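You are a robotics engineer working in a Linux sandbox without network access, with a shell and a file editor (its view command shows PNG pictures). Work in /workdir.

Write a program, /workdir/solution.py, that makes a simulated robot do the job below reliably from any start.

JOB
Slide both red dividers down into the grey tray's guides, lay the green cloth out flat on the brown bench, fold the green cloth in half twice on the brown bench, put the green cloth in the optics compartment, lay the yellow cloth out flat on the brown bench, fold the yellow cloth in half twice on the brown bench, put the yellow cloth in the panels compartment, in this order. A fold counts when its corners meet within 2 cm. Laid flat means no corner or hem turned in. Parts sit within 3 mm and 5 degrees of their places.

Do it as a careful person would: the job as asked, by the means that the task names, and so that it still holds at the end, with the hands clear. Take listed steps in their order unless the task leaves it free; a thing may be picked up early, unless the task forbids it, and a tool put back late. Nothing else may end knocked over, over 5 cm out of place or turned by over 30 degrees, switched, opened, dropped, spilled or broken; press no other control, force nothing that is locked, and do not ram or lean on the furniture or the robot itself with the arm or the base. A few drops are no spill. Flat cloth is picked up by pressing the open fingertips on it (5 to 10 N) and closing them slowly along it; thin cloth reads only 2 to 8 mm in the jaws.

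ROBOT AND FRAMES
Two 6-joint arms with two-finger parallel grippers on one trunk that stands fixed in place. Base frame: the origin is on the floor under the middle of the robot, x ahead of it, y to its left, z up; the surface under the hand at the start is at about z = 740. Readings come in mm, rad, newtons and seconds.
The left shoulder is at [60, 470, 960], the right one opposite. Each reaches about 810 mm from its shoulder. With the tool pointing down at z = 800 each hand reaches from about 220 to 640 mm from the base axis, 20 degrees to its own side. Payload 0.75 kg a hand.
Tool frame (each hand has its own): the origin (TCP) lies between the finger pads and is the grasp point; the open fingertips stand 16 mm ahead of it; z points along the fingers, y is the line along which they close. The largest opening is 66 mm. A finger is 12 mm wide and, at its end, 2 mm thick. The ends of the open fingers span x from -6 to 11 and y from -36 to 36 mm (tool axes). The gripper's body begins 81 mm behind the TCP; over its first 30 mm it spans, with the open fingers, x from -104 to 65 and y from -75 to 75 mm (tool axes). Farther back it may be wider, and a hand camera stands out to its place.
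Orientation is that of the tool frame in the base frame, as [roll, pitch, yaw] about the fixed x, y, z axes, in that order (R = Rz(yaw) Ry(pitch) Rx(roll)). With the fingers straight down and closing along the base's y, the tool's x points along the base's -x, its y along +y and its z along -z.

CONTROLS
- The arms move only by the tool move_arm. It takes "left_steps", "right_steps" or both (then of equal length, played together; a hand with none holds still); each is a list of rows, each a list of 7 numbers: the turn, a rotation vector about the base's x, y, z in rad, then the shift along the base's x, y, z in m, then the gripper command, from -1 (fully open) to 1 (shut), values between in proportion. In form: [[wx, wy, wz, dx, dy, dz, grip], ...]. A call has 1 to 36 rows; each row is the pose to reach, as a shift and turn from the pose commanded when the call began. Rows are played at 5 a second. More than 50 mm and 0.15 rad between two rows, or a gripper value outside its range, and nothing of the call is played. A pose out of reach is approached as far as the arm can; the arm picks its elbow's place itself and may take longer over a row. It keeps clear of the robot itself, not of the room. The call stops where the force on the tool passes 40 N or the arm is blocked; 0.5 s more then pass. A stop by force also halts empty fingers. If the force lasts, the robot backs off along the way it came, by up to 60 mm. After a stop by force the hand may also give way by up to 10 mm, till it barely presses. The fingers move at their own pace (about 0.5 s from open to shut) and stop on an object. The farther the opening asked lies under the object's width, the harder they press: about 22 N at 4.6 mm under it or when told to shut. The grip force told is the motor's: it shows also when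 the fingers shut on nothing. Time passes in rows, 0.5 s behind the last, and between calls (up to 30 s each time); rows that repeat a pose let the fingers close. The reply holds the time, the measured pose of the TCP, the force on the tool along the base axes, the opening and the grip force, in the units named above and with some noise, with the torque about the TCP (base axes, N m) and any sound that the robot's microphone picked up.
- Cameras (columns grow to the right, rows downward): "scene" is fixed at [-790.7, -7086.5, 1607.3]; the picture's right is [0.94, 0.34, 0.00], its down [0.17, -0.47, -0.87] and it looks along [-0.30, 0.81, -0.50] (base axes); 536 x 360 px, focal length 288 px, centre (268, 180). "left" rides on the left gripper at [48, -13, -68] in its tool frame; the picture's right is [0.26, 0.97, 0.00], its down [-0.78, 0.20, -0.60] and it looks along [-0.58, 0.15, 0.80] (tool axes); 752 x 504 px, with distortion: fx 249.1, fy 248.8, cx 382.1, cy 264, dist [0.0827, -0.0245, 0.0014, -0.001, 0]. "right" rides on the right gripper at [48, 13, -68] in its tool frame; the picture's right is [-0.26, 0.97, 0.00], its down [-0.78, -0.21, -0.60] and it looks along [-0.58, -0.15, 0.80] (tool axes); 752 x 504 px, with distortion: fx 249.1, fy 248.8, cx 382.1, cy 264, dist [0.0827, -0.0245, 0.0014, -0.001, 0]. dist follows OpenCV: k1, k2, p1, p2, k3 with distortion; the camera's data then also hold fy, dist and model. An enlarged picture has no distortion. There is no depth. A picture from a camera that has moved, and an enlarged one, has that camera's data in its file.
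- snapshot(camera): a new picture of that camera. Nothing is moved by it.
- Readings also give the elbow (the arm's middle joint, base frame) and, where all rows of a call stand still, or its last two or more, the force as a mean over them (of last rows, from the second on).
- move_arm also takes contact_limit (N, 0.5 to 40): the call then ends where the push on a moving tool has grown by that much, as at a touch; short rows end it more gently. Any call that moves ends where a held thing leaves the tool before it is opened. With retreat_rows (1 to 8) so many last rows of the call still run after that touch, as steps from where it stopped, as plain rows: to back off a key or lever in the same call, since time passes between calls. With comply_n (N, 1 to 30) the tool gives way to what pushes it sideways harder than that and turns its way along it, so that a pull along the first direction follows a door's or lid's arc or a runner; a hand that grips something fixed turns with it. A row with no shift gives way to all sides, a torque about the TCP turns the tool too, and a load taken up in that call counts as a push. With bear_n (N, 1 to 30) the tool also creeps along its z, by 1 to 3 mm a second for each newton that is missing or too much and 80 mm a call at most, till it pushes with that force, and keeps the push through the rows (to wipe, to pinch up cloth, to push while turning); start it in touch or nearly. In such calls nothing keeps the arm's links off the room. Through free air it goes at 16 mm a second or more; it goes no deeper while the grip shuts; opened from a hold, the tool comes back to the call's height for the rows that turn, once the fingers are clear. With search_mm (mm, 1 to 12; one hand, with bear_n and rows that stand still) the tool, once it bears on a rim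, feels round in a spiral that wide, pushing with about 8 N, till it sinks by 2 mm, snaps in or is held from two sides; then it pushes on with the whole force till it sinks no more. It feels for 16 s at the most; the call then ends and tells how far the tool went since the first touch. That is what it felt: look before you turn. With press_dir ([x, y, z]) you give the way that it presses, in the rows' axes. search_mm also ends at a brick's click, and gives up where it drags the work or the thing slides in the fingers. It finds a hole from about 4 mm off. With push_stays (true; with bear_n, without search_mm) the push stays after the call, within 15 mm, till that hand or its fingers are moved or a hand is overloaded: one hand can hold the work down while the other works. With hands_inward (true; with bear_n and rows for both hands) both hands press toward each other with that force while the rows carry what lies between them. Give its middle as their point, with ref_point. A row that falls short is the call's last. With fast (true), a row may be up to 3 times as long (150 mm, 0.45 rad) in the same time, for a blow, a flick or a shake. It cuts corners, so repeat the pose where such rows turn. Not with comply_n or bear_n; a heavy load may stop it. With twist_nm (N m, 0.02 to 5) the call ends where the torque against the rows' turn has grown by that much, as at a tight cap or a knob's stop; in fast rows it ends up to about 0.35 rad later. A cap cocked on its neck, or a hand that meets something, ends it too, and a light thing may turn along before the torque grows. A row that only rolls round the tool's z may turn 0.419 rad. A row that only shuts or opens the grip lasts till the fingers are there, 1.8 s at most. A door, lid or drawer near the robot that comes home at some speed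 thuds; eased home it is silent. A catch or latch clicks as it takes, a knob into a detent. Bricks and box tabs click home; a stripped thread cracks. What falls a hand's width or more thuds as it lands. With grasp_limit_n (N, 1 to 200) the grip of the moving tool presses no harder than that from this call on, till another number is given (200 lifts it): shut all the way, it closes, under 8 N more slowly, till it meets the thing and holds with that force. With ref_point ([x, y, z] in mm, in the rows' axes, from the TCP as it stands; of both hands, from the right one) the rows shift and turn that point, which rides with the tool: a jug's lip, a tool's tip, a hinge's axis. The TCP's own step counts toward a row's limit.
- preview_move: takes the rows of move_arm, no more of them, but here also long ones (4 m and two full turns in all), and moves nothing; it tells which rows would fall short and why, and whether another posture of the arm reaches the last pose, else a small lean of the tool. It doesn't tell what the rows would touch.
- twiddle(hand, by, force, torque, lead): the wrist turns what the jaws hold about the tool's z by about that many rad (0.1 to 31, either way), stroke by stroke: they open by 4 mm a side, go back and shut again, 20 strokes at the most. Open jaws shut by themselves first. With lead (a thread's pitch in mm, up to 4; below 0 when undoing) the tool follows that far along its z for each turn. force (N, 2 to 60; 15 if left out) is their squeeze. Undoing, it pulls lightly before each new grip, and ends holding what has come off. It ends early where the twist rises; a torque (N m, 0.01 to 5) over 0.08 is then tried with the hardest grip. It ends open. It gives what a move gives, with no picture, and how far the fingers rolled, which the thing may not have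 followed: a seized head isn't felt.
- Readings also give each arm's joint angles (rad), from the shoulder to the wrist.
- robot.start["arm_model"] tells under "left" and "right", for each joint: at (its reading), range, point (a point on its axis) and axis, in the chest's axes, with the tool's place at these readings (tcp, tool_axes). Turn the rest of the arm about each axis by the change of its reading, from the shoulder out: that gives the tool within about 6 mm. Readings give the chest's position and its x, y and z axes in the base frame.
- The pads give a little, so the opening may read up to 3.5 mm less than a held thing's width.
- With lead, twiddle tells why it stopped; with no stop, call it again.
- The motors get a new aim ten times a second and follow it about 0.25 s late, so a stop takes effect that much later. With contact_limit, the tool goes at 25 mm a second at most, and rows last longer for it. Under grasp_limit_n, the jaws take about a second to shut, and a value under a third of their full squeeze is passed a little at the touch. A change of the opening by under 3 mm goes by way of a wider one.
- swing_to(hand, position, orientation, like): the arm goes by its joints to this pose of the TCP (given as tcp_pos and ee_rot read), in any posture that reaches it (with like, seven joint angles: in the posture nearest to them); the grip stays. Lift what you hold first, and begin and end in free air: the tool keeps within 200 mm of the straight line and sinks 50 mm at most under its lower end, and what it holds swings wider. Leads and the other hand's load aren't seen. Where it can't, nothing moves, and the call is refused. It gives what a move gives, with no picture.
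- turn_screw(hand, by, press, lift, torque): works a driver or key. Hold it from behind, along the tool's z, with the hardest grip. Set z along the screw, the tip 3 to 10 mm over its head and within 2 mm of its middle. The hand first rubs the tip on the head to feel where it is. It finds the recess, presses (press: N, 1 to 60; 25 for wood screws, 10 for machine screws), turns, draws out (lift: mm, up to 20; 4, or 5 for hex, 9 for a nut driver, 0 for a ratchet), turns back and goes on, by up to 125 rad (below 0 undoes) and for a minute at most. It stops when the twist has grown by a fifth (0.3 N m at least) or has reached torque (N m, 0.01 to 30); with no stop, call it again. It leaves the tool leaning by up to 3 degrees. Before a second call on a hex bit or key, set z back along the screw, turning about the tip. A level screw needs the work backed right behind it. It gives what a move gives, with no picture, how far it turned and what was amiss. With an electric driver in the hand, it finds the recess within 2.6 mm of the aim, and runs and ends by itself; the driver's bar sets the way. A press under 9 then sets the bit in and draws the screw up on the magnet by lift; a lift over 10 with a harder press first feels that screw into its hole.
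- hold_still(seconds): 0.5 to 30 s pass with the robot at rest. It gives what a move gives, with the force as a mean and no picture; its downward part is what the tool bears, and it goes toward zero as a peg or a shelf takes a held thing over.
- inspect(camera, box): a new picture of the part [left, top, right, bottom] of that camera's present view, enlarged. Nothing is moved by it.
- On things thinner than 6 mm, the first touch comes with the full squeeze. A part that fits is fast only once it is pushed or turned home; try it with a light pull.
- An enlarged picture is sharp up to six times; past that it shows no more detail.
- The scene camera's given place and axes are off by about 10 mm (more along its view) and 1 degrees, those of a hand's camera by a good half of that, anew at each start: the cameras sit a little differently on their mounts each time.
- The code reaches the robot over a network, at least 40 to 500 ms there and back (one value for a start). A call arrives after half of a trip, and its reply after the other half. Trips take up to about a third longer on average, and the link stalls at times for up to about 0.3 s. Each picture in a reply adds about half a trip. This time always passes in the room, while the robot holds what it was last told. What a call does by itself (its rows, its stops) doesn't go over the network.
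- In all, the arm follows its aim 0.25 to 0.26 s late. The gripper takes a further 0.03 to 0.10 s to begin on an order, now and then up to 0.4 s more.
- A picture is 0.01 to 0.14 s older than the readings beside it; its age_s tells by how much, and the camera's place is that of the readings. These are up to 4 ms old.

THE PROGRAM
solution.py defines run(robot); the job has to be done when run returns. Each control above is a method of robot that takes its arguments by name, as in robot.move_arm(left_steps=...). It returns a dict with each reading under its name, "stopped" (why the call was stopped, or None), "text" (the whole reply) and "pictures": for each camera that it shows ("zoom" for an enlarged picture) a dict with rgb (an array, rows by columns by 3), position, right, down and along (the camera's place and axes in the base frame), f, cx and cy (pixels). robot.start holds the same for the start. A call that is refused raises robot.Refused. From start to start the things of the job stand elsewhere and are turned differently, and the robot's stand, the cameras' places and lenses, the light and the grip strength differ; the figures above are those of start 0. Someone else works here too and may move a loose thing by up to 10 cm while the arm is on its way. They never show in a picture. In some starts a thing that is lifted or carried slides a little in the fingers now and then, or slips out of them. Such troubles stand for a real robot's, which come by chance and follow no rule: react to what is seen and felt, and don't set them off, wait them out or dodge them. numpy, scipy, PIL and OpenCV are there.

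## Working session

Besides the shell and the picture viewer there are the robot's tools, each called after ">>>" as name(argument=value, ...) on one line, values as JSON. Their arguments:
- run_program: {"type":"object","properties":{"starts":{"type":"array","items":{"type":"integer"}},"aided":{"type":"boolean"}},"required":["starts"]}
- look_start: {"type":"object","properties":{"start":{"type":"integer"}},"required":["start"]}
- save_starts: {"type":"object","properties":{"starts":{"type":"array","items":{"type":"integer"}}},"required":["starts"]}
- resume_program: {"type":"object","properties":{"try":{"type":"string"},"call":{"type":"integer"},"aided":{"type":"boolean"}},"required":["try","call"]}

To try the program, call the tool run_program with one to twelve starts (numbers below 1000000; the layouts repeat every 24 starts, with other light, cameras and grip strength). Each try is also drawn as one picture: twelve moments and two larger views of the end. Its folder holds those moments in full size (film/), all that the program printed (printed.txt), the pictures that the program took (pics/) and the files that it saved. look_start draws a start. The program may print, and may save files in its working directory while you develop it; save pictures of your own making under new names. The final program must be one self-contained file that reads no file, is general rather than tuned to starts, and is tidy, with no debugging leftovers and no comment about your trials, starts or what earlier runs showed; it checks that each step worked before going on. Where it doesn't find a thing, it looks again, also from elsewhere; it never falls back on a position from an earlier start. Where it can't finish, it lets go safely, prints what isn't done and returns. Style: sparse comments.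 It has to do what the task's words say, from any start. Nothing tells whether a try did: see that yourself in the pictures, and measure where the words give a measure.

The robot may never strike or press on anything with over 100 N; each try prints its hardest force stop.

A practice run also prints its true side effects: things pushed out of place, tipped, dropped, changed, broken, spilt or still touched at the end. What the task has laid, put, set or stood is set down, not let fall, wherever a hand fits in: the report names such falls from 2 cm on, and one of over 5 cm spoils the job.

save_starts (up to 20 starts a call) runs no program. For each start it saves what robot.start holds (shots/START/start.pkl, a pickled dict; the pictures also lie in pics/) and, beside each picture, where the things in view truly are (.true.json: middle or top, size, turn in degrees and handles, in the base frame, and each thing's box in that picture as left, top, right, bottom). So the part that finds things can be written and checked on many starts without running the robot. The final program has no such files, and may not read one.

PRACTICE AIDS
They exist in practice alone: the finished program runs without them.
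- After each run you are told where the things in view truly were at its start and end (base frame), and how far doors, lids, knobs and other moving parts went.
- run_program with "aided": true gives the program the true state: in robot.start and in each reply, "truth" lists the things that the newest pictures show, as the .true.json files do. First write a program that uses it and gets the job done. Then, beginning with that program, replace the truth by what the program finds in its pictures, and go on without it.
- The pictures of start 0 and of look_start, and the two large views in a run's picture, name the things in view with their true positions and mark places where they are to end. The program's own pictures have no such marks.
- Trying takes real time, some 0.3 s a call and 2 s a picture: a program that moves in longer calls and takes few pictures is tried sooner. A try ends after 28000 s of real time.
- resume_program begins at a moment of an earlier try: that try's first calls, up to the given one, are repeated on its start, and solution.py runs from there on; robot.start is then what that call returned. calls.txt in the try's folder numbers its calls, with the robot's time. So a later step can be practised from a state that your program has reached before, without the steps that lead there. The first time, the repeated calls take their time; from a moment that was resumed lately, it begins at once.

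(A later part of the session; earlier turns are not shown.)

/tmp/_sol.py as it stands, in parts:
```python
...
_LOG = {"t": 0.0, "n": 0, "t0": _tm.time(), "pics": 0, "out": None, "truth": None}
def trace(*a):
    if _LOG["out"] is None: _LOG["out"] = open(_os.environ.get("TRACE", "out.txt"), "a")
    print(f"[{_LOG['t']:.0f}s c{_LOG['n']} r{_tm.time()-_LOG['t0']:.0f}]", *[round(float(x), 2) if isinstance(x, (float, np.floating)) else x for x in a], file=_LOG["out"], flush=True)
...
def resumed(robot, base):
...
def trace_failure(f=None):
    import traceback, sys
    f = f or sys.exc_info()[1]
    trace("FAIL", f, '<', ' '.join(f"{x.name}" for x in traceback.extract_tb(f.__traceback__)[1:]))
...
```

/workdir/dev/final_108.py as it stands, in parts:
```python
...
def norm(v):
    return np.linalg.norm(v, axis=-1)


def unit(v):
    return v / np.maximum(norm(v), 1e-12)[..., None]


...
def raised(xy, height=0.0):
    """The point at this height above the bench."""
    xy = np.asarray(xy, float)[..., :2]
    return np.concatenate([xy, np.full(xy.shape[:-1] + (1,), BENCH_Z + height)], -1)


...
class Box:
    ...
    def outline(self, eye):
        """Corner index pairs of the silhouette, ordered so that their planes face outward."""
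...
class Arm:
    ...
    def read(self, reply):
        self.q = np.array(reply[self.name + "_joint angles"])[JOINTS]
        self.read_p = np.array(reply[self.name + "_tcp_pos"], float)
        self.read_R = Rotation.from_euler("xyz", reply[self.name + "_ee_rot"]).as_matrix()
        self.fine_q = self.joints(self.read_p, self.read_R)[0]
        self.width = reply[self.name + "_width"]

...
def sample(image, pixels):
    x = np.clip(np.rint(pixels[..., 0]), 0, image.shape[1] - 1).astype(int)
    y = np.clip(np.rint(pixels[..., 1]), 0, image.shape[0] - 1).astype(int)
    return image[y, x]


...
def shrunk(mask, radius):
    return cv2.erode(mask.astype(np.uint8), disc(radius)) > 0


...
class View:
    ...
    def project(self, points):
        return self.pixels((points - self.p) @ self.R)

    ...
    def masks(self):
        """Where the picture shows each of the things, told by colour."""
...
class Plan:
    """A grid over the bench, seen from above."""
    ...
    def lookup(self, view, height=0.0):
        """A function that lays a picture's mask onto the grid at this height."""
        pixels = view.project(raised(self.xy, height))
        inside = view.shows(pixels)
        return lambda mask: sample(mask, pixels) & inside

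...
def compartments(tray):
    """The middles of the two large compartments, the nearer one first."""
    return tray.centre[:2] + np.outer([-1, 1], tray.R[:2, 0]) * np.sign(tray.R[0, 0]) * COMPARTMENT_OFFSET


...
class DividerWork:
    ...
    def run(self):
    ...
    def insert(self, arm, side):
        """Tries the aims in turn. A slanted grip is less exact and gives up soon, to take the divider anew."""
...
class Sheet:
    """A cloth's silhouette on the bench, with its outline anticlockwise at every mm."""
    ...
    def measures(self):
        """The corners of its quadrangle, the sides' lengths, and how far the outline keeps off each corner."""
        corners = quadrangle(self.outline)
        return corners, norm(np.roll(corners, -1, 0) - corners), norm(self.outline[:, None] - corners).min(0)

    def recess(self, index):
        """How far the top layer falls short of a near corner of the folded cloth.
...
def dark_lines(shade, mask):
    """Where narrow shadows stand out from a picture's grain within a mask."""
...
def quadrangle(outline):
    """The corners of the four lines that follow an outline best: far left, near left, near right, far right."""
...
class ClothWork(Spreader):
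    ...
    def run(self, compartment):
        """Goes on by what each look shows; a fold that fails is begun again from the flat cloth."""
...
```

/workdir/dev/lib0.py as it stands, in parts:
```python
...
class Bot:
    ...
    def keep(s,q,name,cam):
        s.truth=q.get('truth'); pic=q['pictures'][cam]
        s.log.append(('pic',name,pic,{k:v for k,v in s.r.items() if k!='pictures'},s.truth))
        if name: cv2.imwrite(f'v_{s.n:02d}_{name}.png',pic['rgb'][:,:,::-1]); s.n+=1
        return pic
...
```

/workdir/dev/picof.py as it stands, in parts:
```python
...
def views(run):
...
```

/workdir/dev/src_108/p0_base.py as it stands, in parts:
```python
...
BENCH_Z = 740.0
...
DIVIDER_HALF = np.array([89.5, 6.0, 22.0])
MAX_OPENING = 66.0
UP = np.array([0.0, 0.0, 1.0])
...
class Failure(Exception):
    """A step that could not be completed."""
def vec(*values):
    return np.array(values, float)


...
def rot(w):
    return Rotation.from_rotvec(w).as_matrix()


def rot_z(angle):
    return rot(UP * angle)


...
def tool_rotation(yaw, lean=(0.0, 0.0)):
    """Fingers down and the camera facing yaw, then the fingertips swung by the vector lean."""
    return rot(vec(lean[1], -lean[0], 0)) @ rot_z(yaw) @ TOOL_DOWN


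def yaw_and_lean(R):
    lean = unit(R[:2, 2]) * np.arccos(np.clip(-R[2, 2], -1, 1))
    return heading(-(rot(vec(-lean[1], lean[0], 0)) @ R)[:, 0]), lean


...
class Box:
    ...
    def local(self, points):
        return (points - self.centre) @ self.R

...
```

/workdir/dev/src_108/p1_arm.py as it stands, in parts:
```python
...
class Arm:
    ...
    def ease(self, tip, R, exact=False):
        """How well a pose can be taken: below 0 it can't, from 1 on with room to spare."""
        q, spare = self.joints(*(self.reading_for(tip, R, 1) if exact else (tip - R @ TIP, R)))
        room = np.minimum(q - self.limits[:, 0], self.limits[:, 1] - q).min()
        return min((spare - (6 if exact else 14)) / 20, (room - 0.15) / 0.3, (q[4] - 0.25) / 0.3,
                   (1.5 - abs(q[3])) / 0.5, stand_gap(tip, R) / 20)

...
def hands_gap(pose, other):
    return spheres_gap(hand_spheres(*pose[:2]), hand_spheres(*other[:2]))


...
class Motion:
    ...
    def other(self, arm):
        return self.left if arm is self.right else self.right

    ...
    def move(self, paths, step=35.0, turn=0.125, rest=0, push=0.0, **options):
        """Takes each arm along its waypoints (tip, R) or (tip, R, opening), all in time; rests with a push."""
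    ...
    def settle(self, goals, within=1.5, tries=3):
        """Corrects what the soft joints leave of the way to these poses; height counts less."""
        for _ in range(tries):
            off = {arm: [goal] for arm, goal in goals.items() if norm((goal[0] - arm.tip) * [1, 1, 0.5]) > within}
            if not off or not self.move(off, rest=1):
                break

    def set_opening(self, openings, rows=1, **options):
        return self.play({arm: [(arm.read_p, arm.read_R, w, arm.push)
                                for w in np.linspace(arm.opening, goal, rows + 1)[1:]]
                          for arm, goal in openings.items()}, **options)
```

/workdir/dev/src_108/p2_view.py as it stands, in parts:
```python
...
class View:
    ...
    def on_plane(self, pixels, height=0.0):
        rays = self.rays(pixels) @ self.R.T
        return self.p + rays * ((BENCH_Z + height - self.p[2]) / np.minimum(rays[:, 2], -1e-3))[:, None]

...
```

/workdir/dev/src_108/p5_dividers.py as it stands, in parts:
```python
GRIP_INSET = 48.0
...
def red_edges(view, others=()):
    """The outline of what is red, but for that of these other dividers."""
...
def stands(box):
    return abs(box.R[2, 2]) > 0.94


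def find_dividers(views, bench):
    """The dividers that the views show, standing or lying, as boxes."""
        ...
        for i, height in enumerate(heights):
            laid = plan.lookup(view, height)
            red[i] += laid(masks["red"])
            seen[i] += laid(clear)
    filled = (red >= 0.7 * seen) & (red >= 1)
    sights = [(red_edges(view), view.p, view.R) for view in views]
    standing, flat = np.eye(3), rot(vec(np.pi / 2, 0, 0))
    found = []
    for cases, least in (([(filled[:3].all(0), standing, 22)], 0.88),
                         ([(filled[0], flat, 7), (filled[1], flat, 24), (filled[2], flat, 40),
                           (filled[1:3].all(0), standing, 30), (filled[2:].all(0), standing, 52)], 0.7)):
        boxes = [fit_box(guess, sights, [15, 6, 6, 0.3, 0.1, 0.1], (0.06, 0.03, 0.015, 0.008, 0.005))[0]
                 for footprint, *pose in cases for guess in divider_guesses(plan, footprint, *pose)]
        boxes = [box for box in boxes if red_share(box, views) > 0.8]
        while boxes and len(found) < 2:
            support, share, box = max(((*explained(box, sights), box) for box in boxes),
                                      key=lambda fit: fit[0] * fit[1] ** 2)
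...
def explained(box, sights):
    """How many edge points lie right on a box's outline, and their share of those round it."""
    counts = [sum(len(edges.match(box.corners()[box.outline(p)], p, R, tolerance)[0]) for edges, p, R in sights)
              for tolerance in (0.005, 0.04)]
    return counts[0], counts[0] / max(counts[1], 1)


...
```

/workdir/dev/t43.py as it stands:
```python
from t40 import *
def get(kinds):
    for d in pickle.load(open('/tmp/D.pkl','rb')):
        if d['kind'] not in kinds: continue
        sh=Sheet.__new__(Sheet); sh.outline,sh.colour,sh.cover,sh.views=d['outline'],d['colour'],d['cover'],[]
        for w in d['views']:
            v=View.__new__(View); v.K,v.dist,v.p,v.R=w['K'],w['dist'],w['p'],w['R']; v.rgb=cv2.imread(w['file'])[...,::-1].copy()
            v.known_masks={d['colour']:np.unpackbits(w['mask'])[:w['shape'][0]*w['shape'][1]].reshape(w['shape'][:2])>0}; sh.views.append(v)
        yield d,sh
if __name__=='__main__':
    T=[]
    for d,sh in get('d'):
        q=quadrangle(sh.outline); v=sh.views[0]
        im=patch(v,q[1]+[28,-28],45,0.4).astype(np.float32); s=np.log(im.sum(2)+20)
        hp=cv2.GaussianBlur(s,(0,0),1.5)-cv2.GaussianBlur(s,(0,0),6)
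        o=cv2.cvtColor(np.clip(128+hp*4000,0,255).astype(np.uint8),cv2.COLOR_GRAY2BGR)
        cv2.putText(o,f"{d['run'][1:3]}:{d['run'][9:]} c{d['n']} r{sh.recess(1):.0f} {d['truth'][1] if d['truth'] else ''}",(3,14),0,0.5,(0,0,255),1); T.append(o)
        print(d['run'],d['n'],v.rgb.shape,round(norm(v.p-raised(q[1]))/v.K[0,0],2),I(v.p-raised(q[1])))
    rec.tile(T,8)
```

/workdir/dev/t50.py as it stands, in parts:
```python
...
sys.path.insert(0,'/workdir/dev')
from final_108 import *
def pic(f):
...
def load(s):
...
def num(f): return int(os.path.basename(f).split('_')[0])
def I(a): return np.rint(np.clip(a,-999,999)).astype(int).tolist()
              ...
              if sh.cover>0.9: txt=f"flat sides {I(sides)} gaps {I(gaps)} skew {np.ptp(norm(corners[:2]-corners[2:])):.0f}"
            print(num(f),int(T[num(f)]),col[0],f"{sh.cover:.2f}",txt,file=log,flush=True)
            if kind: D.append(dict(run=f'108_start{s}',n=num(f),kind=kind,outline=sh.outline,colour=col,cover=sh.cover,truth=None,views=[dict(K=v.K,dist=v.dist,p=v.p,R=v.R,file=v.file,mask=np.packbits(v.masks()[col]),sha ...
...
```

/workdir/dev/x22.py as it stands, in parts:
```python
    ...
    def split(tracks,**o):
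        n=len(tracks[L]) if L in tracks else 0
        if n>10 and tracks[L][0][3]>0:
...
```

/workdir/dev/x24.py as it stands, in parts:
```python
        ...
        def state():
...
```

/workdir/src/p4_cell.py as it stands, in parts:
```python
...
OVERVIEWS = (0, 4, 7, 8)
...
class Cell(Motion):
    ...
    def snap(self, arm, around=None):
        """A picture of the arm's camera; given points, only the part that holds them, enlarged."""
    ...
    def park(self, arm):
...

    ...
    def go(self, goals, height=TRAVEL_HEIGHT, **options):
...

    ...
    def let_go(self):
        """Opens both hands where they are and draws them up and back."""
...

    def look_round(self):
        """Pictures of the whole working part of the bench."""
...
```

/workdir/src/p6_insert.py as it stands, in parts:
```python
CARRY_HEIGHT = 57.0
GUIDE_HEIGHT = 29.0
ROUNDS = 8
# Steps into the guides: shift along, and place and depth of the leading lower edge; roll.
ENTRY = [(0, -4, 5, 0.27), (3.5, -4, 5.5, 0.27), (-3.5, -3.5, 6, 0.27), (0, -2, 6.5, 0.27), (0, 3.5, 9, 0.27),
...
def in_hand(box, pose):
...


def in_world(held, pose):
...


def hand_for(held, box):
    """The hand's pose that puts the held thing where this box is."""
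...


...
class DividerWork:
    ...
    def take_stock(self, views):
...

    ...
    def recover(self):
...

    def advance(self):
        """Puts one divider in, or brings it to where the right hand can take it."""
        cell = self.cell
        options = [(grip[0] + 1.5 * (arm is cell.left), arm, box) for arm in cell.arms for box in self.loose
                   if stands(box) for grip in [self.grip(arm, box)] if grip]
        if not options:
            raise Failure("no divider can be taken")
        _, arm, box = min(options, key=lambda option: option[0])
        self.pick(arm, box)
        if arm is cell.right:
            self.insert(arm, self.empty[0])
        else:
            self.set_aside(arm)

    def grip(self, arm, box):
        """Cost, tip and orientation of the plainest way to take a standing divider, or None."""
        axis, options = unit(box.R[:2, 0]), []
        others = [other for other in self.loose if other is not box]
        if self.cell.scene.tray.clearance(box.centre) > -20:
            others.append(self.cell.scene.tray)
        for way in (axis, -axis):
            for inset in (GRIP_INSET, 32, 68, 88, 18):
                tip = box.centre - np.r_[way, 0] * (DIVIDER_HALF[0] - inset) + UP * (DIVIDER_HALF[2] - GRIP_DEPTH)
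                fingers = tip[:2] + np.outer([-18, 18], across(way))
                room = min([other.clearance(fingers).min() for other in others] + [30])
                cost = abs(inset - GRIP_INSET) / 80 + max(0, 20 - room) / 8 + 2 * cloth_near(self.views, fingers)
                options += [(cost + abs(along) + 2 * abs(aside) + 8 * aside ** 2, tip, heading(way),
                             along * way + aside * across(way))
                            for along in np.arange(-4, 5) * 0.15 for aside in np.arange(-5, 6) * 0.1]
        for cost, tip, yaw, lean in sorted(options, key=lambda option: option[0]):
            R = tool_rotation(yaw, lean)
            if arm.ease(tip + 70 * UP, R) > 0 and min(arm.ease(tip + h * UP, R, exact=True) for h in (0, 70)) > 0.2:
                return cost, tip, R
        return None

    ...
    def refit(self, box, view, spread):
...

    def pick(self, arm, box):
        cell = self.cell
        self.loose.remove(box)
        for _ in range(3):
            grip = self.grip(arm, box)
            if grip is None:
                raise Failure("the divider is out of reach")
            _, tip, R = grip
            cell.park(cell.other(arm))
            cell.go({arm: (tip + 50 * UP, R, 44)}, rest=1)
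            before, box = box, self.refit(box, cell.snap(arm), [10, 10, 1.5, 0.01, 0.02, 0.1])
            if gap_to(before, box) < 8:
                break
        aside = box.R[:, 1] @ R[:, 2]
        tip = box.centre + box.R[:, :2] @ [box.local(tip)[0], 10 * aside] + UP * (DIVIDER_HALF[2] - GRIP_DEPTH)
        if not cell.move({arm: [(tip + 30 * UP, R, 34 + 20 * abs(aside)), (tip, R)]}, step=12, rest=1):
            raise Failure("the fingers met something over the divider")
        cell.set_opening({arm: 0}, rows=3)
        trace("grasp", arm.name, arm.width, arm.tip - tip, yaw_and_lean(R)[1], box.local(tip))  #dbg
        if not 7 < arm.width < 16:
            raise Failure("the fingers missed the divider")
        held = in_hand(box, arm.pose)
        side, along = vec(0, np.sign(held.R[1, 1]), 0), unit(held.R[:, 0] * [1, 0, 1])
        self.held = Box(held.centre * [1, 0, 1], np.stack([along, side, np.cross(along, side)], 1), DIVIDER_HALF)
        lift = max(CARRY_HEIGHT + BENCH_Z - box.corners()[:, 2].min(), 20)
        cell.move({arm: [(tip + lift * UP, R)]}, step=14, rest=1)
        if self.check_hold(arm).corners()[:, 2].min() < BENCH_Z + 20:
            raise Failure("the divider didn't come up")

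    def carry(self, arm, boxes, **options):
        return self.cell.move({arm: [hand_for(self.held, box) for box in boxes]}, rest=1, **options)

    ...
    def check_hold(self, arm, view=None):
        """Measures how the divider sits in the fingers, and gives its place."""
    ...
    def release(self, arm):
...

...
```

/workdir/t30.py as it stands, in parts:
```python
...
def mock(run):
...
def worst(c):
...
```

View /tmp/a.png

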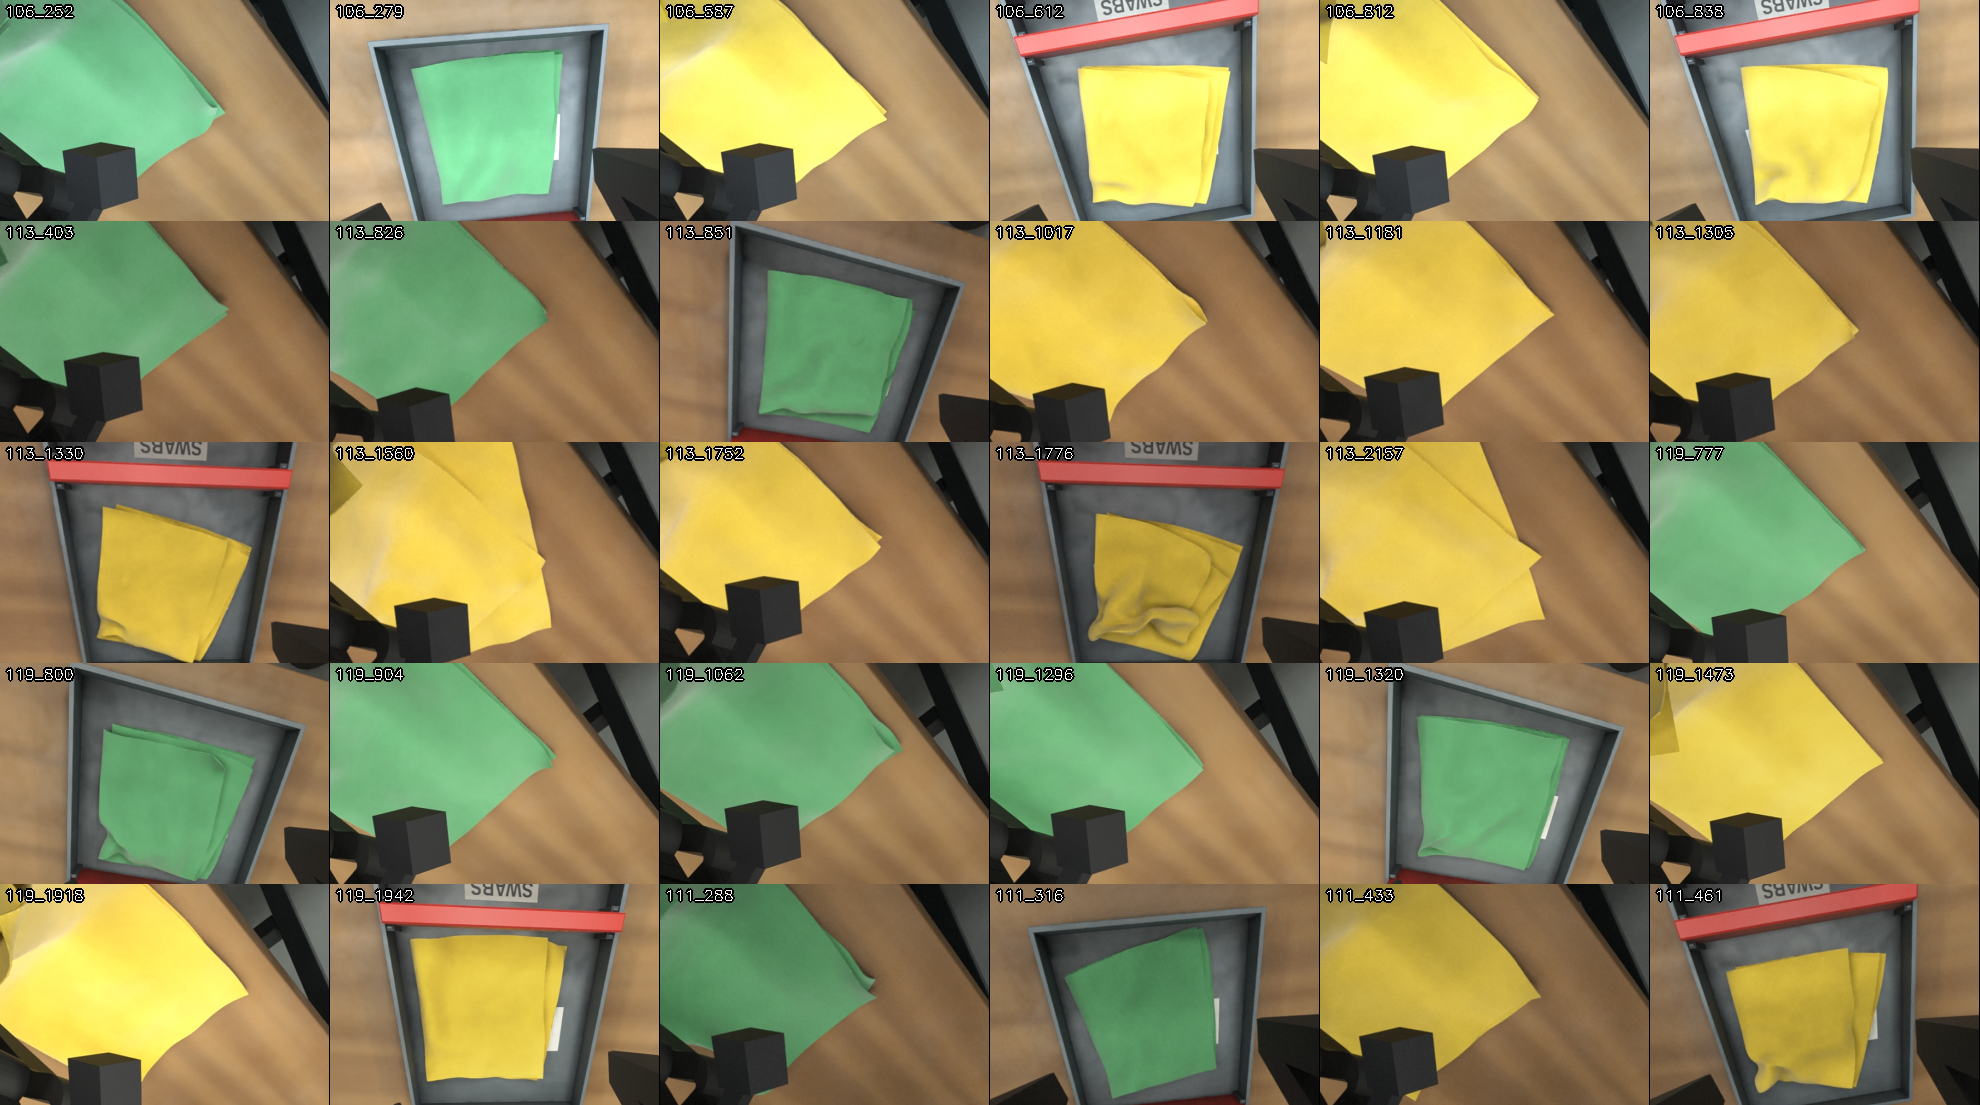

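```bash
cd /workdir && python - <<'E'
import glob,re,pickle
R={(d['run'],d['n']):d for d in pickle.load(open('/tmp/D.pkl','rb')) if d['kind']=='d'}
import sys; sys.path.insert(0,'dev'); import os; os.chdir('dev')
from t43 import *
rec_={}
for d,sh in get('d'):
    sh.height=7; rec_[(d['run'],d['n'])]=round(float(min(99,sh.recess(1))))
os.chdir('..')
for f in sorted(glob.glob('runs/10[5-7]_*/out.txt')):
    L=open(f).read().splitlines(); run=f.split('/')[1]
    for i,l in enumerate(L):
        if 'RES stowed?' in l:
            j=max(k for k in range(i) if 'RES F2' in L[k]); seg=L[j-1:i+1]
            n=int(re.search(r' c(\d+)',l).group(1))
            g=lambda key:[x.split('] ',1)[1] for x in seg if '] '+key in x]
            pre=re.search(r"recess (\[\d+\])",L[j-1]); col='g' if any('look green' in x for x in seg) else 'y'
            print(run[1:3]+':'+run[9:],col,'pre',pre and pre.group(1),'post',rec_.get((run,n)),g('motion')[:1],g('closed'),[x for x in g('took [')])
E
cat > dev/t51.py <<'E'
from t50 import *
import final_108 as F
def rec(self,index,mode):
    corners, view, height = quadrangle(self.outline), self.views[index - 1], self.height + 1.6 / self.cover
    sides = unit(corners[index] - corners[[index - 1, index + 1]]); outward = unit(sides.sum(0))
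    plan = Plan(corners[index] - 45 * outward, 60, 0.6)
    pixels = view.project(raised(plan.xy, height)).astype(np.float32)
    cloth = plan.lookup(view, height)(view.masks()[self.colour])
    rgb=view.rgb.astype(np.float32)
    if mode==0: b=np.log(rgb.sum(2)+20)
    else:
        lit=np.percentile(sample(rgb,pixels)[cloth],75,axis=0); keep=(lit<245)|(np.arange(3)==lit.argmin()); self.lit=lit
        b=np.log(rgb[...,keep].sum(2)+7*keep.sum())
    shade = cv2.remap(b.astype(np.float32), pixels[..., 0], pixels[..., 1], cv2.INTER_CUBIC)
    blocked = np.float32(~cloth | dark_lines(shade, shrunk(cloth, 3)))
    offsets = Plan((0, 0), 48, plan.cell).xy
    wedge = np.float32((norm(offsets) <= 48) & (-offsets @ outward >= 0.81 * norm(offsets)))
    free = plan.xy[cv2.filter2D(blocked, -1, wedge, borderType=cv2.BORDER_REPLICATE) < 3]
    if not len(free): return 99
    top, tip = (xy[np.argmax(xy @ outward)] for xy in (free, self.outline))
    dark=shade
    return round(float(norm(np.maximum((self.outline[norm(self.outline - tip) < 20] - top) @ sides.T, 0)).max()))
if __name__=='__main__':
    arms,P,view,bench,tray=load(106)
    for n in (612,838):
        v=view(f'/workdir/runs/108_start106/pics/{n}_zoom.png','right'); sh=Sheet([v],'yellow',tray,compartments(tray)[1],reach=200,cell=1,height=7)
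        print(n,rec(sh,1,0),rec(sh,1,1),sh.lit,sh.measures()[2])
    im=cv2.imread('/workdir/runs/108_start106/pics/838_zoom.png')[130:330,380:580]
    cv2.imwrite('/tmp/a.png',cv2.resize(np.hstack([im]+[cv2.cvtColor(np.clip((im[...,k].astype(float)-np.median(im[60:150,20:80,k]))*5+160,0,255).astype(np.uint8),cv2.COLOR_GRAY2BGR) for k in range(3)]),None,fx=2,fy=2))
E
cd dev; python t51.py
```

```text
06:49 g pre [13] post 12 ['motion [-0.99 -1.47] 0.47 0.79 80'] ['closed [([0.1, -1.1, 2.2], 3.6)]'] ["took [('r', 2.0, 138, 0.3)]"]
06:49 y pre [11] post 7 ['motion [ 0.47 -2.07] -0.62 0.59 64'] ['closed [([-0.9, 0.3, 1.3], 4.8)]'] ["took [('r', 1.8, 142, 0.15)]"]
06:57 g pre [9] post 16 ['motion [-0.97 -1.95] -0.87 0.62 73'] ['closed [([0.2, -0.9, 1.9], 2.9)]'] ["took [('r', 2.3, -57, 0.3)]"]
06:59 g pre [1] post 8 ['motion [-1.64  2.55] -0.76 0.76 62'] ['closed [([-2.2, 1.5, 4.4], 2.0)]'] ["took [('r', 1.8, 107, 0.3)]"]
06:60 g pre [7] post 9 ['motion [-1.81 -0.82] -0.33 0.72 76'] ['closed [([0.5, 1.6, 2.4], 3.0)]'] ["took [('r', 2.1, 124, 0.3)]"]
06:60 y pre [13] post 26 ['motion [-1.55 -1.8 ] -0.45 0.58 62'] ['closed [([-0.8, -2.4, 1.5], 2.1)]'] ["took [('r', 2.1, 135, 0.15)]"]
06:63 g pre [9] post 12 ['motion [-1.79 -0.51] -0.65 0.56 74'] ['closed [([-1.6, -1.1, 1.9], 4.1)]'] ["took [('r', 4.1, 138, 0.15)]"]
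06:63 y pre [14] post 7 ['motion [-0.2  -0.25] 0.35 0.72 70'] ['closed [([1.1, -0.2, 2.1], 2.0)]'] ["took [('r', 2.0, 137, 0.3)]"]
06:65 g pre [13] post 12 ['motion [-3.3 -0.3] -0.41 0.57 73'] ['closed [([-0.2, -2.0, 2.6], 2.6)]'] ["took [('r', 2.4, 124, 0.3)]"]
06:65 y pre [13] post 9 ['motion [-0.65 -0.48] -0.11 0.8 72'] ['closed [([1.9, -0.5, 2.9], 3.4)]'] ["took [('r', 2.4, 136, 0.3)]"]
06:67 g pre [8] post 15 ['motion [-1.36 -0.4 ] -0.91 0.68 66'] ['closed [([-0.4, -0.2, 2.8], 12.8)]'] ["took [('r', 12.5, 119, 0.3)]"]
06:67 y pre [11] post 18 ['motion [-1.74 -0.97] -0.46 0.67 66'] ['closed [([0.1, -1.9, 3.0], 1.7)]'] ["took [('r', 1.7, 106, 0.3)]"]
06:68 g pre [14] post 8 ['motion [-0.79  1.35] -0.45 0.6 71'] ['closed [([-0.5, -0.4, 3.5], 4.0)]'] ["took [('r', 2.0, 123, 0.3)]"]
06:68 y pre [8] post 17 ['motion [-0.12 -0.44] 0.25 0.58 70'] ['closed [([-1.6, -0.4, 2.5], 3.2)]'] ["took [('r', 2.0, 135, 0.3)]"]
07:72 g pre [14] post 31 ['motion [-2.88 -1.61] -0.55 0.55 71'] ['closed [([1.9, -2.8, 2.5], 1.8)]'] ["took [('r', 1.8, 116, 0.3)]"]
07:72 y pre [5] post 31 ['motion [-1.91  0.47] -0.94 0.78 77'] ['closed [([-1.4, -1.4, 3.9], 2.0)]'] ["took [('r', 2.0, 117, 0.3)]"]
07:74 g pre [7] post 11 ['motion [ 0.44 -0.53] -0.08 0.45 81'] ['closed [([-1.8, -0.1, 2.7], 1.6)]'] ["took [('r', 1.6, -40, 0.3)]"]
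07:74 y pre [16] post 28 ['motion [-1.45  1.32] -0.44 0.64 69'] ['closed [([1.2, -0.4, 3.0], 2.9)]'] ["took [('r', 2.9, 135, 0.3)]"]
07:75 g pre [4] post 15 ['motion [-2.06  0.12] -0.58 0.86 59'] ['closed [([-0.9, 1.1, 2.4], 2.1)]'] ["took [('r', 2.1, 125, 0.3)]"]
07:75 y pre [7] post 17 ['motion [-1.43 -1.86] -0.59 0.63 79'] ['closed [([-1.4, -1.1, 2.4], 2.8)]'] ["took [('r', 2.8, 136, 0.3)]"]
07:77 g pre [10] post 23 ['motion [-2.89 -0.41] -0.34 0.43 66'] ['closed [([-2.2, 2.2, 3.6], 2.0)]'] ["took [('r', 2.0, 108, 0.3)]"]
07:77 y pre [14] post 10 ['motion [ 3.15 -4.35] 0.49 0.63 83'] ['closed [([0.6, 2.8, 3.9], 9.4)]'] ["took [('r', 8.6, -8, 0.3)]"]
07:79 g pre [7] post 13 ['motion [-2.73  0.73] -0.35 0.56 62'] ['closed [([-1.2, -1.4, 2.1], 5.9)]'] ["took [('r', 2.2, 140, 0.15)]"]
07:79 y pre [8] post 6 ['motion [0.05 2.69] -0.41 0.68 36'] ['closed [([1.8, 0.7, 3.6], 2.2)]'] ["took [('r', 2.2, 142, 0.3)]"]
07:81 g pre [11] post 7 ['motion [-3.82 -0.57] -0.62 0.54 69'] ['closed [([-0.2, 1.4, 2.5], 4.1)]'] ["took [('r', 4.0, 119, 0.3)]"]
07:81 y pre [12] post 12 ['motion [-2.78  0.84] -0.37 0.67 74'] ['closed [([0.7, 2.4, 3.5], 8.8)]'] ["took [('r', 8.2, 124, 0.3)]"]
07:83 g pre [5] post 13 ['motion [-0.76 -0.95] -0.46 0.51 71'] ['closed [([0.3, -0.1, 1.7], 2.2)]'] ["took [('r', 2.0, 135, 0.3)]"]
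07:83 y pre [8] post 31 ['motion [-1.23 -0.61] -0.54 0.55 71'] ['closed [([2.1, -0.1, 1.9], 2.2)]'] ["took [('r', 2.0, 133, 0.3)]"]
07:85 g pre [13] post 6 ['motion [-0.54 -0.96] -0.32 0.44 73'] ['closed [([-0.2, -1.4, 2.6], 2.0)]'] ["took [('r', 2.0, 138, 0.3)]"]
07:85 y pre [14] post 7 ['motion [-0.81 -1.21] 0.03 0.58 65'] ['closed [([0.7, -0.3, 2.7], 2.6)]'] ["took [('r', 2.3, 136, 0.3)]"]
07:86 g pre [7] post 10 ['motion [-0.68  2.2 ] -0.54 0.63 63'] ['closed [([-1.4, 3.5, 5.4], 1.8)]'] ["took [('r', 1.8, 108, 0.3)]"]
07:86 y pre [11] post 15 ['motion [-2.44  2.1 ] -0.77 0.64 68'] ['closed [([-1.6, 5.0, 5.8], 1.8)]'] ["took [('r', 1.8, 106, 0.3)]"]
07:88 g pre [7] post 6 ['motion [-3.98 -0.52] -0.46 0.52 67'] ['closed [([-0.1, 1.9, 4.5], 2.2)]'] ["took [('r', 2.2, 109, 0.3)]"]
07:88 y pre [10] post 11 ['motion [-3.11  0.29] -0.52 0.55 70'] ['closed [([0.6, 1.1, 3.3], 10.9)]'] ["took [('r', 10.8, 121, 0.3)]"]
07:90 g pre [14] post 17 ['motion [-1.09 -0.66] -0.44 0.55 67'] ['closed [([-0.4, 0.3, 1.5], 5.0)]'] ["took [('r', 2.2, 139, 0.15)]"]
07:90 y pre [11] post 15 ['motion [-1.4  -0.89] -0.28 0.79 73'] ['closed [([-0.2, -0.3, 2.4], 4.1)]'] ["took [('r', 2.1, 137, 0.3)]"]
07:94 g pre [12] post 9 ['motion [-0.12  0.99] 0.07 0.84 76'] ['closed [([-0.1, -1.6, 2.1], 2.2)]'] ["took [('r', 2.2, 138, 0.3)]"]
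07:94 y pre [12] post 20 ['motion [-2.67  0.22] -0.47 0.42 75'] ['closed [([1.0, -0.2, 2.3], 2.2)]'] ["took [('r', 2.2, 122, 0.3)]"]
612 20 20 [255. 254. 117.] [4.568813   2.89899969 2.66302059 0.46022778]
838 15 15 [255. 250. 115.] [2.46451607 4.98003431 2.21347926 1.42590363]
```

View /tmp/a.png

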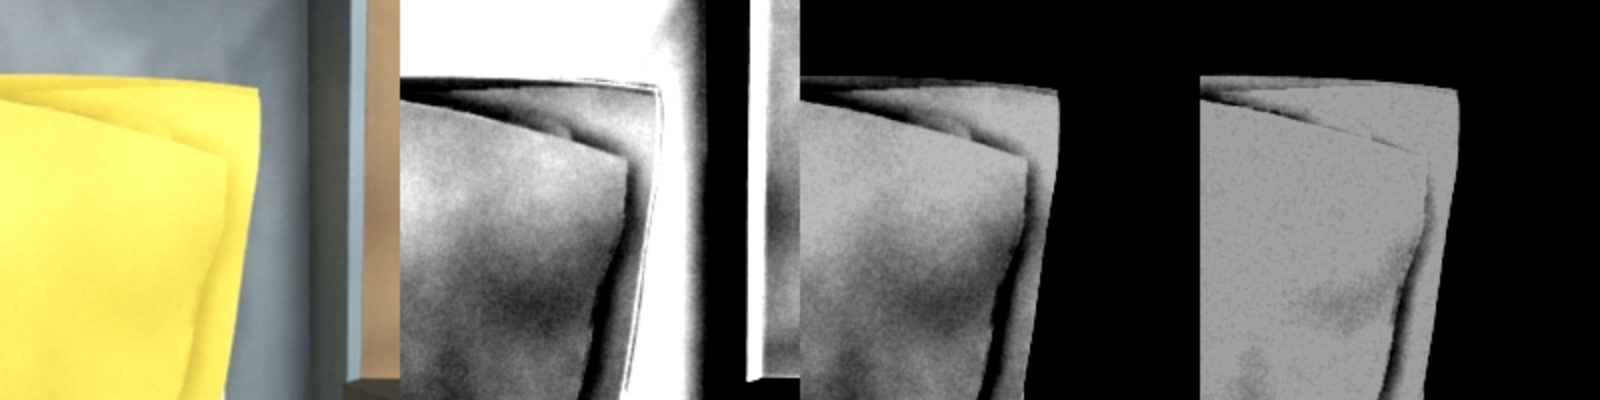

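```bash
cd /workdir && tail -4 /tmp/log106.txt | cut -c1-110; python - <<'E'
def sub(p,a,b):
    s=open(p).read(); assert s.count(a)==1,(p,a,s.count(a)); open(p,'w').write(s.replace(a,b))
P='src/p6_insert.py'
s=open(P).read()
i=s.index('    def advance(self):'); j=s.index('    def grip(self, arm, box):'); print(s[i:j])
i=s.index('    def pick(self, arm, box):'); j=s.index('    def carry(self'); print(s[i:j])
E
cat > dev/t52.py <<'E'
from t50 import *
import time
arms,P,view,bench,tray=load(100)
pickle.dump(({n:(a.errors,a.mount,a.told_mount) for n,a in arms.items()},[(b.centre,b.R,b.half) for b in (bench,tray)],None),open('/workdir/runs/108_start100/state.pkl','wb'))
L=[i for i,f in enumerate(P) if 'left' in f and i>18]
for k in range(0,min(len(L),16),4):
    V=[view(f,f.split('_')[-1][:-4]) for f in P[L[k]:L[k]+8]]; t=time.time()
    print(num(P[L[k]]),[(I(b.centre),b.R[2].round(2).tolist(),explained(b,[(red_edges(v),v.p,v.R) for v in V])) for b in find_dividers(V,bench)],round(time.time()-t,1))
E
cd dev && python t52.py
```

```text
771 1688 y 1.01 flat sides [262, 262, 265, 262] gaps [13, 3, 14, 4] skew 3
785 yellow KeyError(785)
801 yellow KeyError(801)
819 yellow KeyError(819)
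    def advance(self):
        """Puts one divider in, or brings it to where the right hand can take it."""
        cell = self.cell
        options = [(grip[0] + 1.5 * (arm is cell.left), arm, box) for arm in cell.arms for box in self.loose
                   if stands(box) for grip in [self.grip(arm, box)] if grip]
        if not options:
            raise Failure("no divider can be taken")
        _, arm, box = min(options, key=lambda option: option[0])
        self.pick(arm, box)
        if arm is cell.right:
            self.insert(arm, self.empty[0])
        else:
            self.set_aside(arm)


    def pick(self, arm, box):
        cell = self.cell
        self.loose.remove(box)
        for _ in range(3):
            grip = self.grip(arm, box)
            if grip is None:
                raise Failure("the divider is out of reach")
            _, tip, R = grip
            cell.park(cell.other(arm))
            cell.go({arm: (tip + 50 * UP, R, 44)}, rest=1)
            before, box = box, self.refit(box, cell.snap(arm), [10, 10, 1.5, 0.01, 0.02, 0.1])
            if gap_to(before, box) < 8:
                break
        aside = box.R[:, 1] @ R[:, 2]
        tip = box.centre + box.R[:, :2] @ [box.local(tip)[0], 10 * aside] + UP * (DIVIDER_HALF[2] - GRIP_DEPTH)
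        if not cell.move({arm: [(tip + 30 * UP, R, 34 + 20 * abs(aside)), (tip, R)]}, step=12, rest=1):
            raise Failure("the fingers met something over the divider")
        cell.set_opening({arm: 0}, rows=3)
        trace("grasp", arm.name, arm.width, arm.tip - tip, yaw_and_lean(R)[1], box.local(tip))  #dbg
        if not 7 < arm.width < 16:
            raise Failure("the fingers missed the divider")
        held = in_hand(box, arm.pose)
        side, along = vec(0, np.sign(held.R[1, 1]), 0), unit(held.R[:, 0] * [1, 0, 1])
        self.held = Box(held.centre * [1, 0, 1], np.stack([along, side, np.cross(along, side)], 1), DIVIDER_HALF)
        lift = max(CARRY_HEIGHT + BENCH_Z - box.corners()[:, 2].min(), 20)
        cell.move({arm: [(tip + lift * UP, R)]}, step=14, rest=1)
        if self.check_hold(arm).corners()[:, 2].min() < BENCH_Z + 20:
            raise Failure("the divider didn't come up")


46 [([537, -47, 761], [0.01, -0.03, 1.0], (302, 0.9263803680981595)), ([319, -6, 756], [-0.27, 0.03, 0.96], (262, 0.9357142857142857))] 0.9
71 [([536, -47, 761], [-0.0, -0.03, 1.0], (308, 0.9390243902439024)), ([333, -6, 746], [0.01, 1.0, 0.02], (498, 0.9669902912621359))] 1.8
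106 [([501, -310, 765], [0.01, -0.02, 1.0], (526, 0.9581056466302368)), ([324, 31, 767], [0.01, 0.12, 0.99], (221, 0.9404255319148936))] 0.9
133 [([501, -310, 765], [0.01, -0.02, 1.0], (528, 0.9705882352941176)), ([334, -6, 746], [0.01, 1.0, -0.01], (522, 0.9849056603773585))] 1.8
```

```bash
cd /workdir && python - <<'E'
def sub(p,a,b):
    s=open(p).read(); assert s.count(a)==1,(p,a,s.count(a)); open(p,'w').write(s.replace(a,b))
sub('src/p5_dividers.py','''(([(filled[:3].all(0), standing, 22)], 0.88),''','''(([(filled[:3].all(0), standing, 22), (filled[0], flat, 7)], 0.88),''')
P='src/p6_insert.py'
sub(P,'''ROUNDS = 8
''','''ROUNDS = 12
HANDOVER = vec(400, 0, BENCH_Z + 170)
''')
sub(P,'''        if not options:
            raise Failure("no divider can be taken")
        _, arm, box = min(options, key=lambda option: option[0])
        self.pick(arm, box)
''','''        if options:
            _, arm, box = min(options, key=lambda option: option[0])
            self.pick(arm, box)
        else:
            arm = self.pick_fallen()
''')
sub(P,'''        cell.set_opening({arm: 0}, rows=3)
        trace("grasp", arm.name, arm.width, arm.tip - tip, yaw_and_lean(R)[1], box.local(tip))  #dbg
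        if not 7 < arm.width < 16:
            raise Failure("the fingers missed the divider")
        held = in_hand(box, arm.pose)
        side, along = vec(0, np.sign(held.R[1, 1]), 0), unit(held.R[:, 0] * [1, 0, 1])
        self.held = Box(held.centre * [1, 0, 1], np.stack([along, side, np.cross(along, side)], 1), DIVIDER_HALF)
        lift = max(CARRY_HEIGHT + BENCH_Z - box.corners()[:, 2].min(), 20)
        cell.move({arm: [(tip + lift * UP, R)]}, step=14, rest=1)
        if self.check_hold(arm).corners()[:, 2].min() < BENCH_Z + 20:
            raise Failure("the divider didn't come up")
''','''        self.close_on(arm, box)
        lift = max(CARRY_HEIGHT + BENCH_Z - box.corners()[:, 2].min(), 20)
        cell.move({arm: [(tip + lift * UP, R)]}, step=14, rest=1)
        if self.check_hold(arm).corners()[:, 2].min() < BENCH_Z + 20:
            raise Failure("the divider didn't come up")

    def close_on(self, arm, box):
        self.cell.set_opening({arm: 0}, rows=3)
        trace("grasp", arm.name, arm.width, box.local(arm.tip))  #dbg
        if not 7 < arm.width < 16:
            raise Failure("the fingers missed the divider")
        held = in_hand(box, arm.pose)
        side, along = vec(0, np.sign(held.R[1, 1]), 0), unit(held.R[:, 0] * [1, 0, 1])
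        self.held = Box(held.centre * [1, 0, 1], np.stack([along, side, np.cross(along, side)], 1), DIVIDER_HALF)

    def flat_grips(self, arm, box):
        """Ways to take a fallen divider across its width: cost, pose, and the divider's place for handing over."""
        up, offered = box.R[:, 1] * np.sign(box.R[2, 1]), tool_rotation(0, (0, -arm.side * np.pi / 4))
        for way, lean in product((box.R[:, 0], -box.R[:, 0]), np.arange(-3, 4) * 0.15):
            level = np.stack([-way, np.cross(up, way), -up], 1)
            tip, R = box.centre + 27 * way - (4 - 5 * abs(lean)) * up, rot(lean * level[:, 1]) @ level
            place = Box(HANDOVER, offered @ level.T @ box.R, DIVIDER_HALF)
            poses = [(tip, R), (tip + 70 * UP, R), hand_for(in_hand(box, (tip, R)), place)]
            if up[2] > 0.8 and min(arm.ease(*pose, exact=True) for pose in poses) > 0.15 \\
                    and hands_gap(poses[2], self.taking_pose(self.cell.other(arm))) > 10:
                yield abs(lean) + 0.5 * (arm is self.cell.right), (tip, R), place

    @staticmethod
    def taking_pose(arm):
        return HANDOVER - [DIVIDER_HALF[0] - GRIP_INSET, 0, 0], tool_rotation(0, (0, -arm.side * np.pi / 4))

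    def pick_fallen(self):
        """One hand lifts a fallen divider and turns it half upright; gives the other hand, which takes it over."""
        cell = self.cell
        options = [(*grip, arm, box) for arm in cell.arms for box in self.loose for grip in self.flat_grips(arm, box)]
        if not options:
            raise Failure("no divider can be taken")
        _, (tip, R), place, giver, box = min(options, key=lambda option: option[0])
        self.loose.remove(box)
        taker, held = cell.other(giver), in_hand(box, (tip, R))
        cell.park(taker)
        cell.go({giver: (tip + 50 * UP, R, MAX_OPENING)}, rest=1)
        tip, R = hand_for(held, self.refit(box, cell.snap(giver), [10, 1, 10, 0.005, 0.1, 0.005]))
        cell.move({giver: [(tip + 20 * UP, R), (tip, R)]}, step=10, rest=1)
        cell.settle({giver: (tip, R)}, within=1, tries=2)
        cell.set_opening({giver: 0}, rows=4)
        trace("flat grasp", giver.name, giver.width, giver.tip - tip)  #dbg
        try:
            self.hand_over(giver, [(raised(tip, 110), R), hand_for(held, place)], held)
        except Failure:
            if giver.opening == 0 and giver.width > 35:
                self.release(taker)
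                cell.park(taker)
                cell.go({giver: (tip + 2 * UP, R)}, step=14, rest=1)
                cell.set_opening({giver: MAX_OPENING}, rows=2)
            raise
        return taker

    def hand_over(self, giver, path, held):
        cell, taker = self.cell, self.cell.other(giver)
        for pose in path:
            cell.move({giver: [pose]}, step=18, rest=1)
            if giver.width < 35:
                raise Failure("the fallen divider isn't in the fingers")
        tip, R = self.taking_pose(taker)
        cell.go({taker: (tip - 75 * R[:, 2], R, 44)}, rest=1)
        box = self.refit(in_world(held, giver.pose), cell.snap(taker), [4, 4, 3, 0.03, 0.03, 0.03])
        tip, R = hand_for(in_hand(Box(HANDOVER, hand_for_place(path[-1], held), DIVIDER_HALF), (tip, R)), box)
        cell.move({taker: [(tip - 30 * R[:, 2], R), (tip, R)]}, step=12, rest=1)
        cell.settle({taker: (tip, R)})
        self.close_on(taker, box)
        cell.set_opening({giver: MAX_OPENING}, rows=2)
        cell.move({giver: [(giver.tip - 80 * giver.pose[1][:, 2], giver.pose[1])]}, step=16)
        cell.park(giver)
        cell.move({taker: [(raised(tip, CARRY_HEIGHT + 45), tool_rotation(0))]}, step=18, rest=1)
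        self.check_hold(taker)
''')
sub(P,'''        tip, R = hand_for(in_hand(Box(HANDOVER, hand_for_place(path[-1], held), DIVIDER_HALF), (tip, R)), box)
''','''        tip, R = hand_for(in_hand(in_world(held, path[-1]), (tip, R)), box)
''')
sub(P,"cell.go({giver: (tip + 2 * UP, R)}, step=14, rest=1)","cell.go({giver: (tip + 2 * UP, R)}, step=14, rest=1)")
E
cat > dev/x40.py <<'E'
def run(robot):
    c = resumed(robot, '108_start100'); _LOG['aided'] = False
    c.let_go()
    w = DividerWork.__new__(DividerWork); w.cell, w.held = c, None
    views = c.look_round(); w.take_stock(views); trace('loose', [(I(b.centre), stands(b)) for b in w.loose], w.empty)
    try:
        arm = w.pick_fallen(); trace('held', arm.name, w.held.centre, w.held.R.round(2).tolist()); w.insert(arm, w.empty[0]); trace('inserted')
    except Failure:
        trace_failure(); w.recover()
E
python dev/build.py dev/x40.py; cat > t36.py <<'E'
from t30 import *
class V: rgb=np.zeros((4,4,3),np.uint8)
import time
c=mock('runs/108_start100'); c.snap=lambda *a:V
send=c.send
def send2(tracks,**o):
    r=send(tracks,**o)
    for a in tracks:
        if a.opening==0: a.width=11 if abs(a.pose[1][2,1])>0.5 and any(b.opening==0 for b in c.arms if b is not a) or getattr(w,'held',None) else 43
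    return r
c.send=send2
for xy,yaw,h in (((333,-6),1.43,6),((540,-50),2.8,6),((450,60),0,6),((400,-150),0.7,6),((380,-310),1.57,10),((560,-310),1.3,40),((600,-80),1.0,6),((300,120),1.5,6)):
    w=DividerWork.__new__(DividerWork); w.cell,w.held,w.empty=c,None,[1]; w.refit=lambda b,*a:b; w.check_hold=lambda *a:None
    c.let_go(); c.log=[]; w.loose=[Box(raised(xy,h),rot_z(yaw)@rot(vec(np.pi/2,0,0)),DIVIDER_HALF)]; t=time.time()
    try:
        a=w.pick_fallen(); b=in_world(w.held,a.pose); print(xy,a.name,worst(c),I(w.held.centre),stands(b),I(b.centre),round(time.time()-t,1))
    except Failure as f: print(xy,f)
E
python t36.py & cd dev; sed -i 's/int(T\[num(f)\])/0/' t50.py; sed 's/from final_108 import/from sol import/' t50.py > t53.py; cat > t54.py <<'E'
import sol; sol._rec=lambda *a:None
from t53 import *
arms,P,view,bench,tray=load(100); L=[i for i,f in enumerate(P) if 'left' in f and i>18]
for k in (0,8):
    V=[view(f,f.split('_')[-1][:-4]) for f in P[L[k]:L[k]+8]]; print([(I(b.centre),stands(b)) for b in find_dividers(V,bench)])
for s in (100,104,106,111,113,119):
    arms,P,view,bench,tray=load(s); V=[view(f,f.split('_')[-1][:-4]) for i,f in enumerate(P[:18]) if i//2 in OVERVIEWS]; print(s,[(I(b.centre),stands(b)) for b in find_dividers(V,bench)])
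    if s==106:
        for n in (785,801,819):
            i=[num(f) for f in P].index(n); V=[view(P[i],'left'),view(P[i+1],'right')]; sh=Sheet(V,'yellow',tray,V[0].on_plane(np.array([[376,252.]]))[0],reach=260); m=sh.measures()
            print(n,round(sh.cover,2),I(m[1]),I(m[2]),I(sh.recess(1)),I(sh.recess(2)))
E
python t54.py; wait
```

```text
built 2660 lines
(333, -6) right [39.66, 0.37, 0.65] [-41, 0, 0] True [400, 0, 842] 0.2
(540, -50) no divider can be taken
(450, 60) right [39.66, 0.32, 0.65] [-41, 0, 0] True [400, 0, 842] 0.2
(400, -150) left [34.52, 0.36, 0.67] [-42, 0, 0] True [400, 0, 842] 0.1
(380, -310) left [34.52, 0.36, 0.64] [-42, 0, 0] True [400, 0, 842] 0.2
(560, -310) left [34.52, 0.36, 0.67] [-42, 0, 0] True [400, 0, 842] 0.2
(600, -80) left [19.23, 0.2, 0.67] [-42, 0, 0] True [400, 0, 842] 0.2
(300, 120) right [39.66, 0.37, 0.65] [-41, 0, 0] True [400, 0, 842] 0.2
[([333, -6, 747], np.False_), ([537, -47, 761], np.True_)]
[([501, -310, 765], np.True_), ([333, -5, 747], np.False_)]
100 [([349, -3, 764], np.True_), ([537, -47, 761], np.True_)]
104 [([564, -104, 761], np.True_), ([393, -93, 762], np.True_)]
106 [([598, -83, 762], np.True_), ([345, -170, 762], np.True_)]
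785 1.02 [262, 263, 265, 262] [8, 3, 10, 4] 2 11
801 0.51 [132, 268, 132, 259] [1, 5, 9, 11] 2 9
819 0.26 [132, 131, 134, 130] [1, 3, 3, 1] 6 0
111 [([523, -126, 762], np.True_), ([377, -197, 763], np.True_)]
113 [([563, -46, 762], np.True_), ([381, -74, 762], np.True_)]
119 [([324, -76, 762], np.True_), ([542, -10, 761], np.True_)]
```

>>> resume_program(try="108_start100", call=35, aided=false)

```text
start 100: the program ran to its end; ended at 143 s after 40 calls; force stops 0; side effects: none; picture: runs/110_start100/film.png
truly, at the start (base frame, mm): divider middle [348.0, -4.0, 762.0], turned 78.0 degrees; divider middle [535.0, -49.0, 762.0], turned 160.0 degrees; green cloth middle [342.0, 351.0, 758.0], its own corners [[341.0, 342.0, 740.0], [301.0, 293.0, 761.0], [333.0, 328.0, 807.0], [436.0, 407.0, 741.0]], 26% lying open; brown bench top [585.0, 0.0, 740.0], turned -90.0 degrees; optics compartment top [365.0, -310.0, 744.0], turned -90.0 degrees; yellow cloth middle [586.0, 267.0, 756.0], its own corners [[526.0, 355.0, 746.0], [574.0, 286.0, 740.0], [597.0, 140.0, 741.0], [635.0, 279.0, 750.0]], 22% lying open; panels compartment top [589.0, -310.0, 744.0], turned -90.0 degrees; cloth tray middle [477.0, -310.0, 757.0], turned -90.0 degrees
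truly, at the end (base frame, mm): divider middle [499.0, -309.0, 766.0], turned -90.0 degrees; divider middle [535.0, -49.0, 762.0], turned 160.0 degrees; green cloth middle [342.0, 351.0, 758.0], its own corners [[341.0, 342.0, 740.0], [301.0, 293.0, 761.0], [333.0, 328.0, 807.0], [436.0, 407.0, 741.0]], 26% lying open; optics compartment top [365.0, -310.0, 744.0], turned -90.0 degrees; yellow cloth middle [586.0, 267.0, 756.0], its own corners [[526.0, 355.0, 746.0], [574.0, 286.0, 740.0], [597.0, 140.0, 741.0], [635.0, 279.0, 750.0]], 22% lying open; panels compartment top [589.0, -310.0, 744.0], turned -90.0 degrees; cloth tray middle [477.0, -310.0, 757.0], turned -90.0 degrees
```

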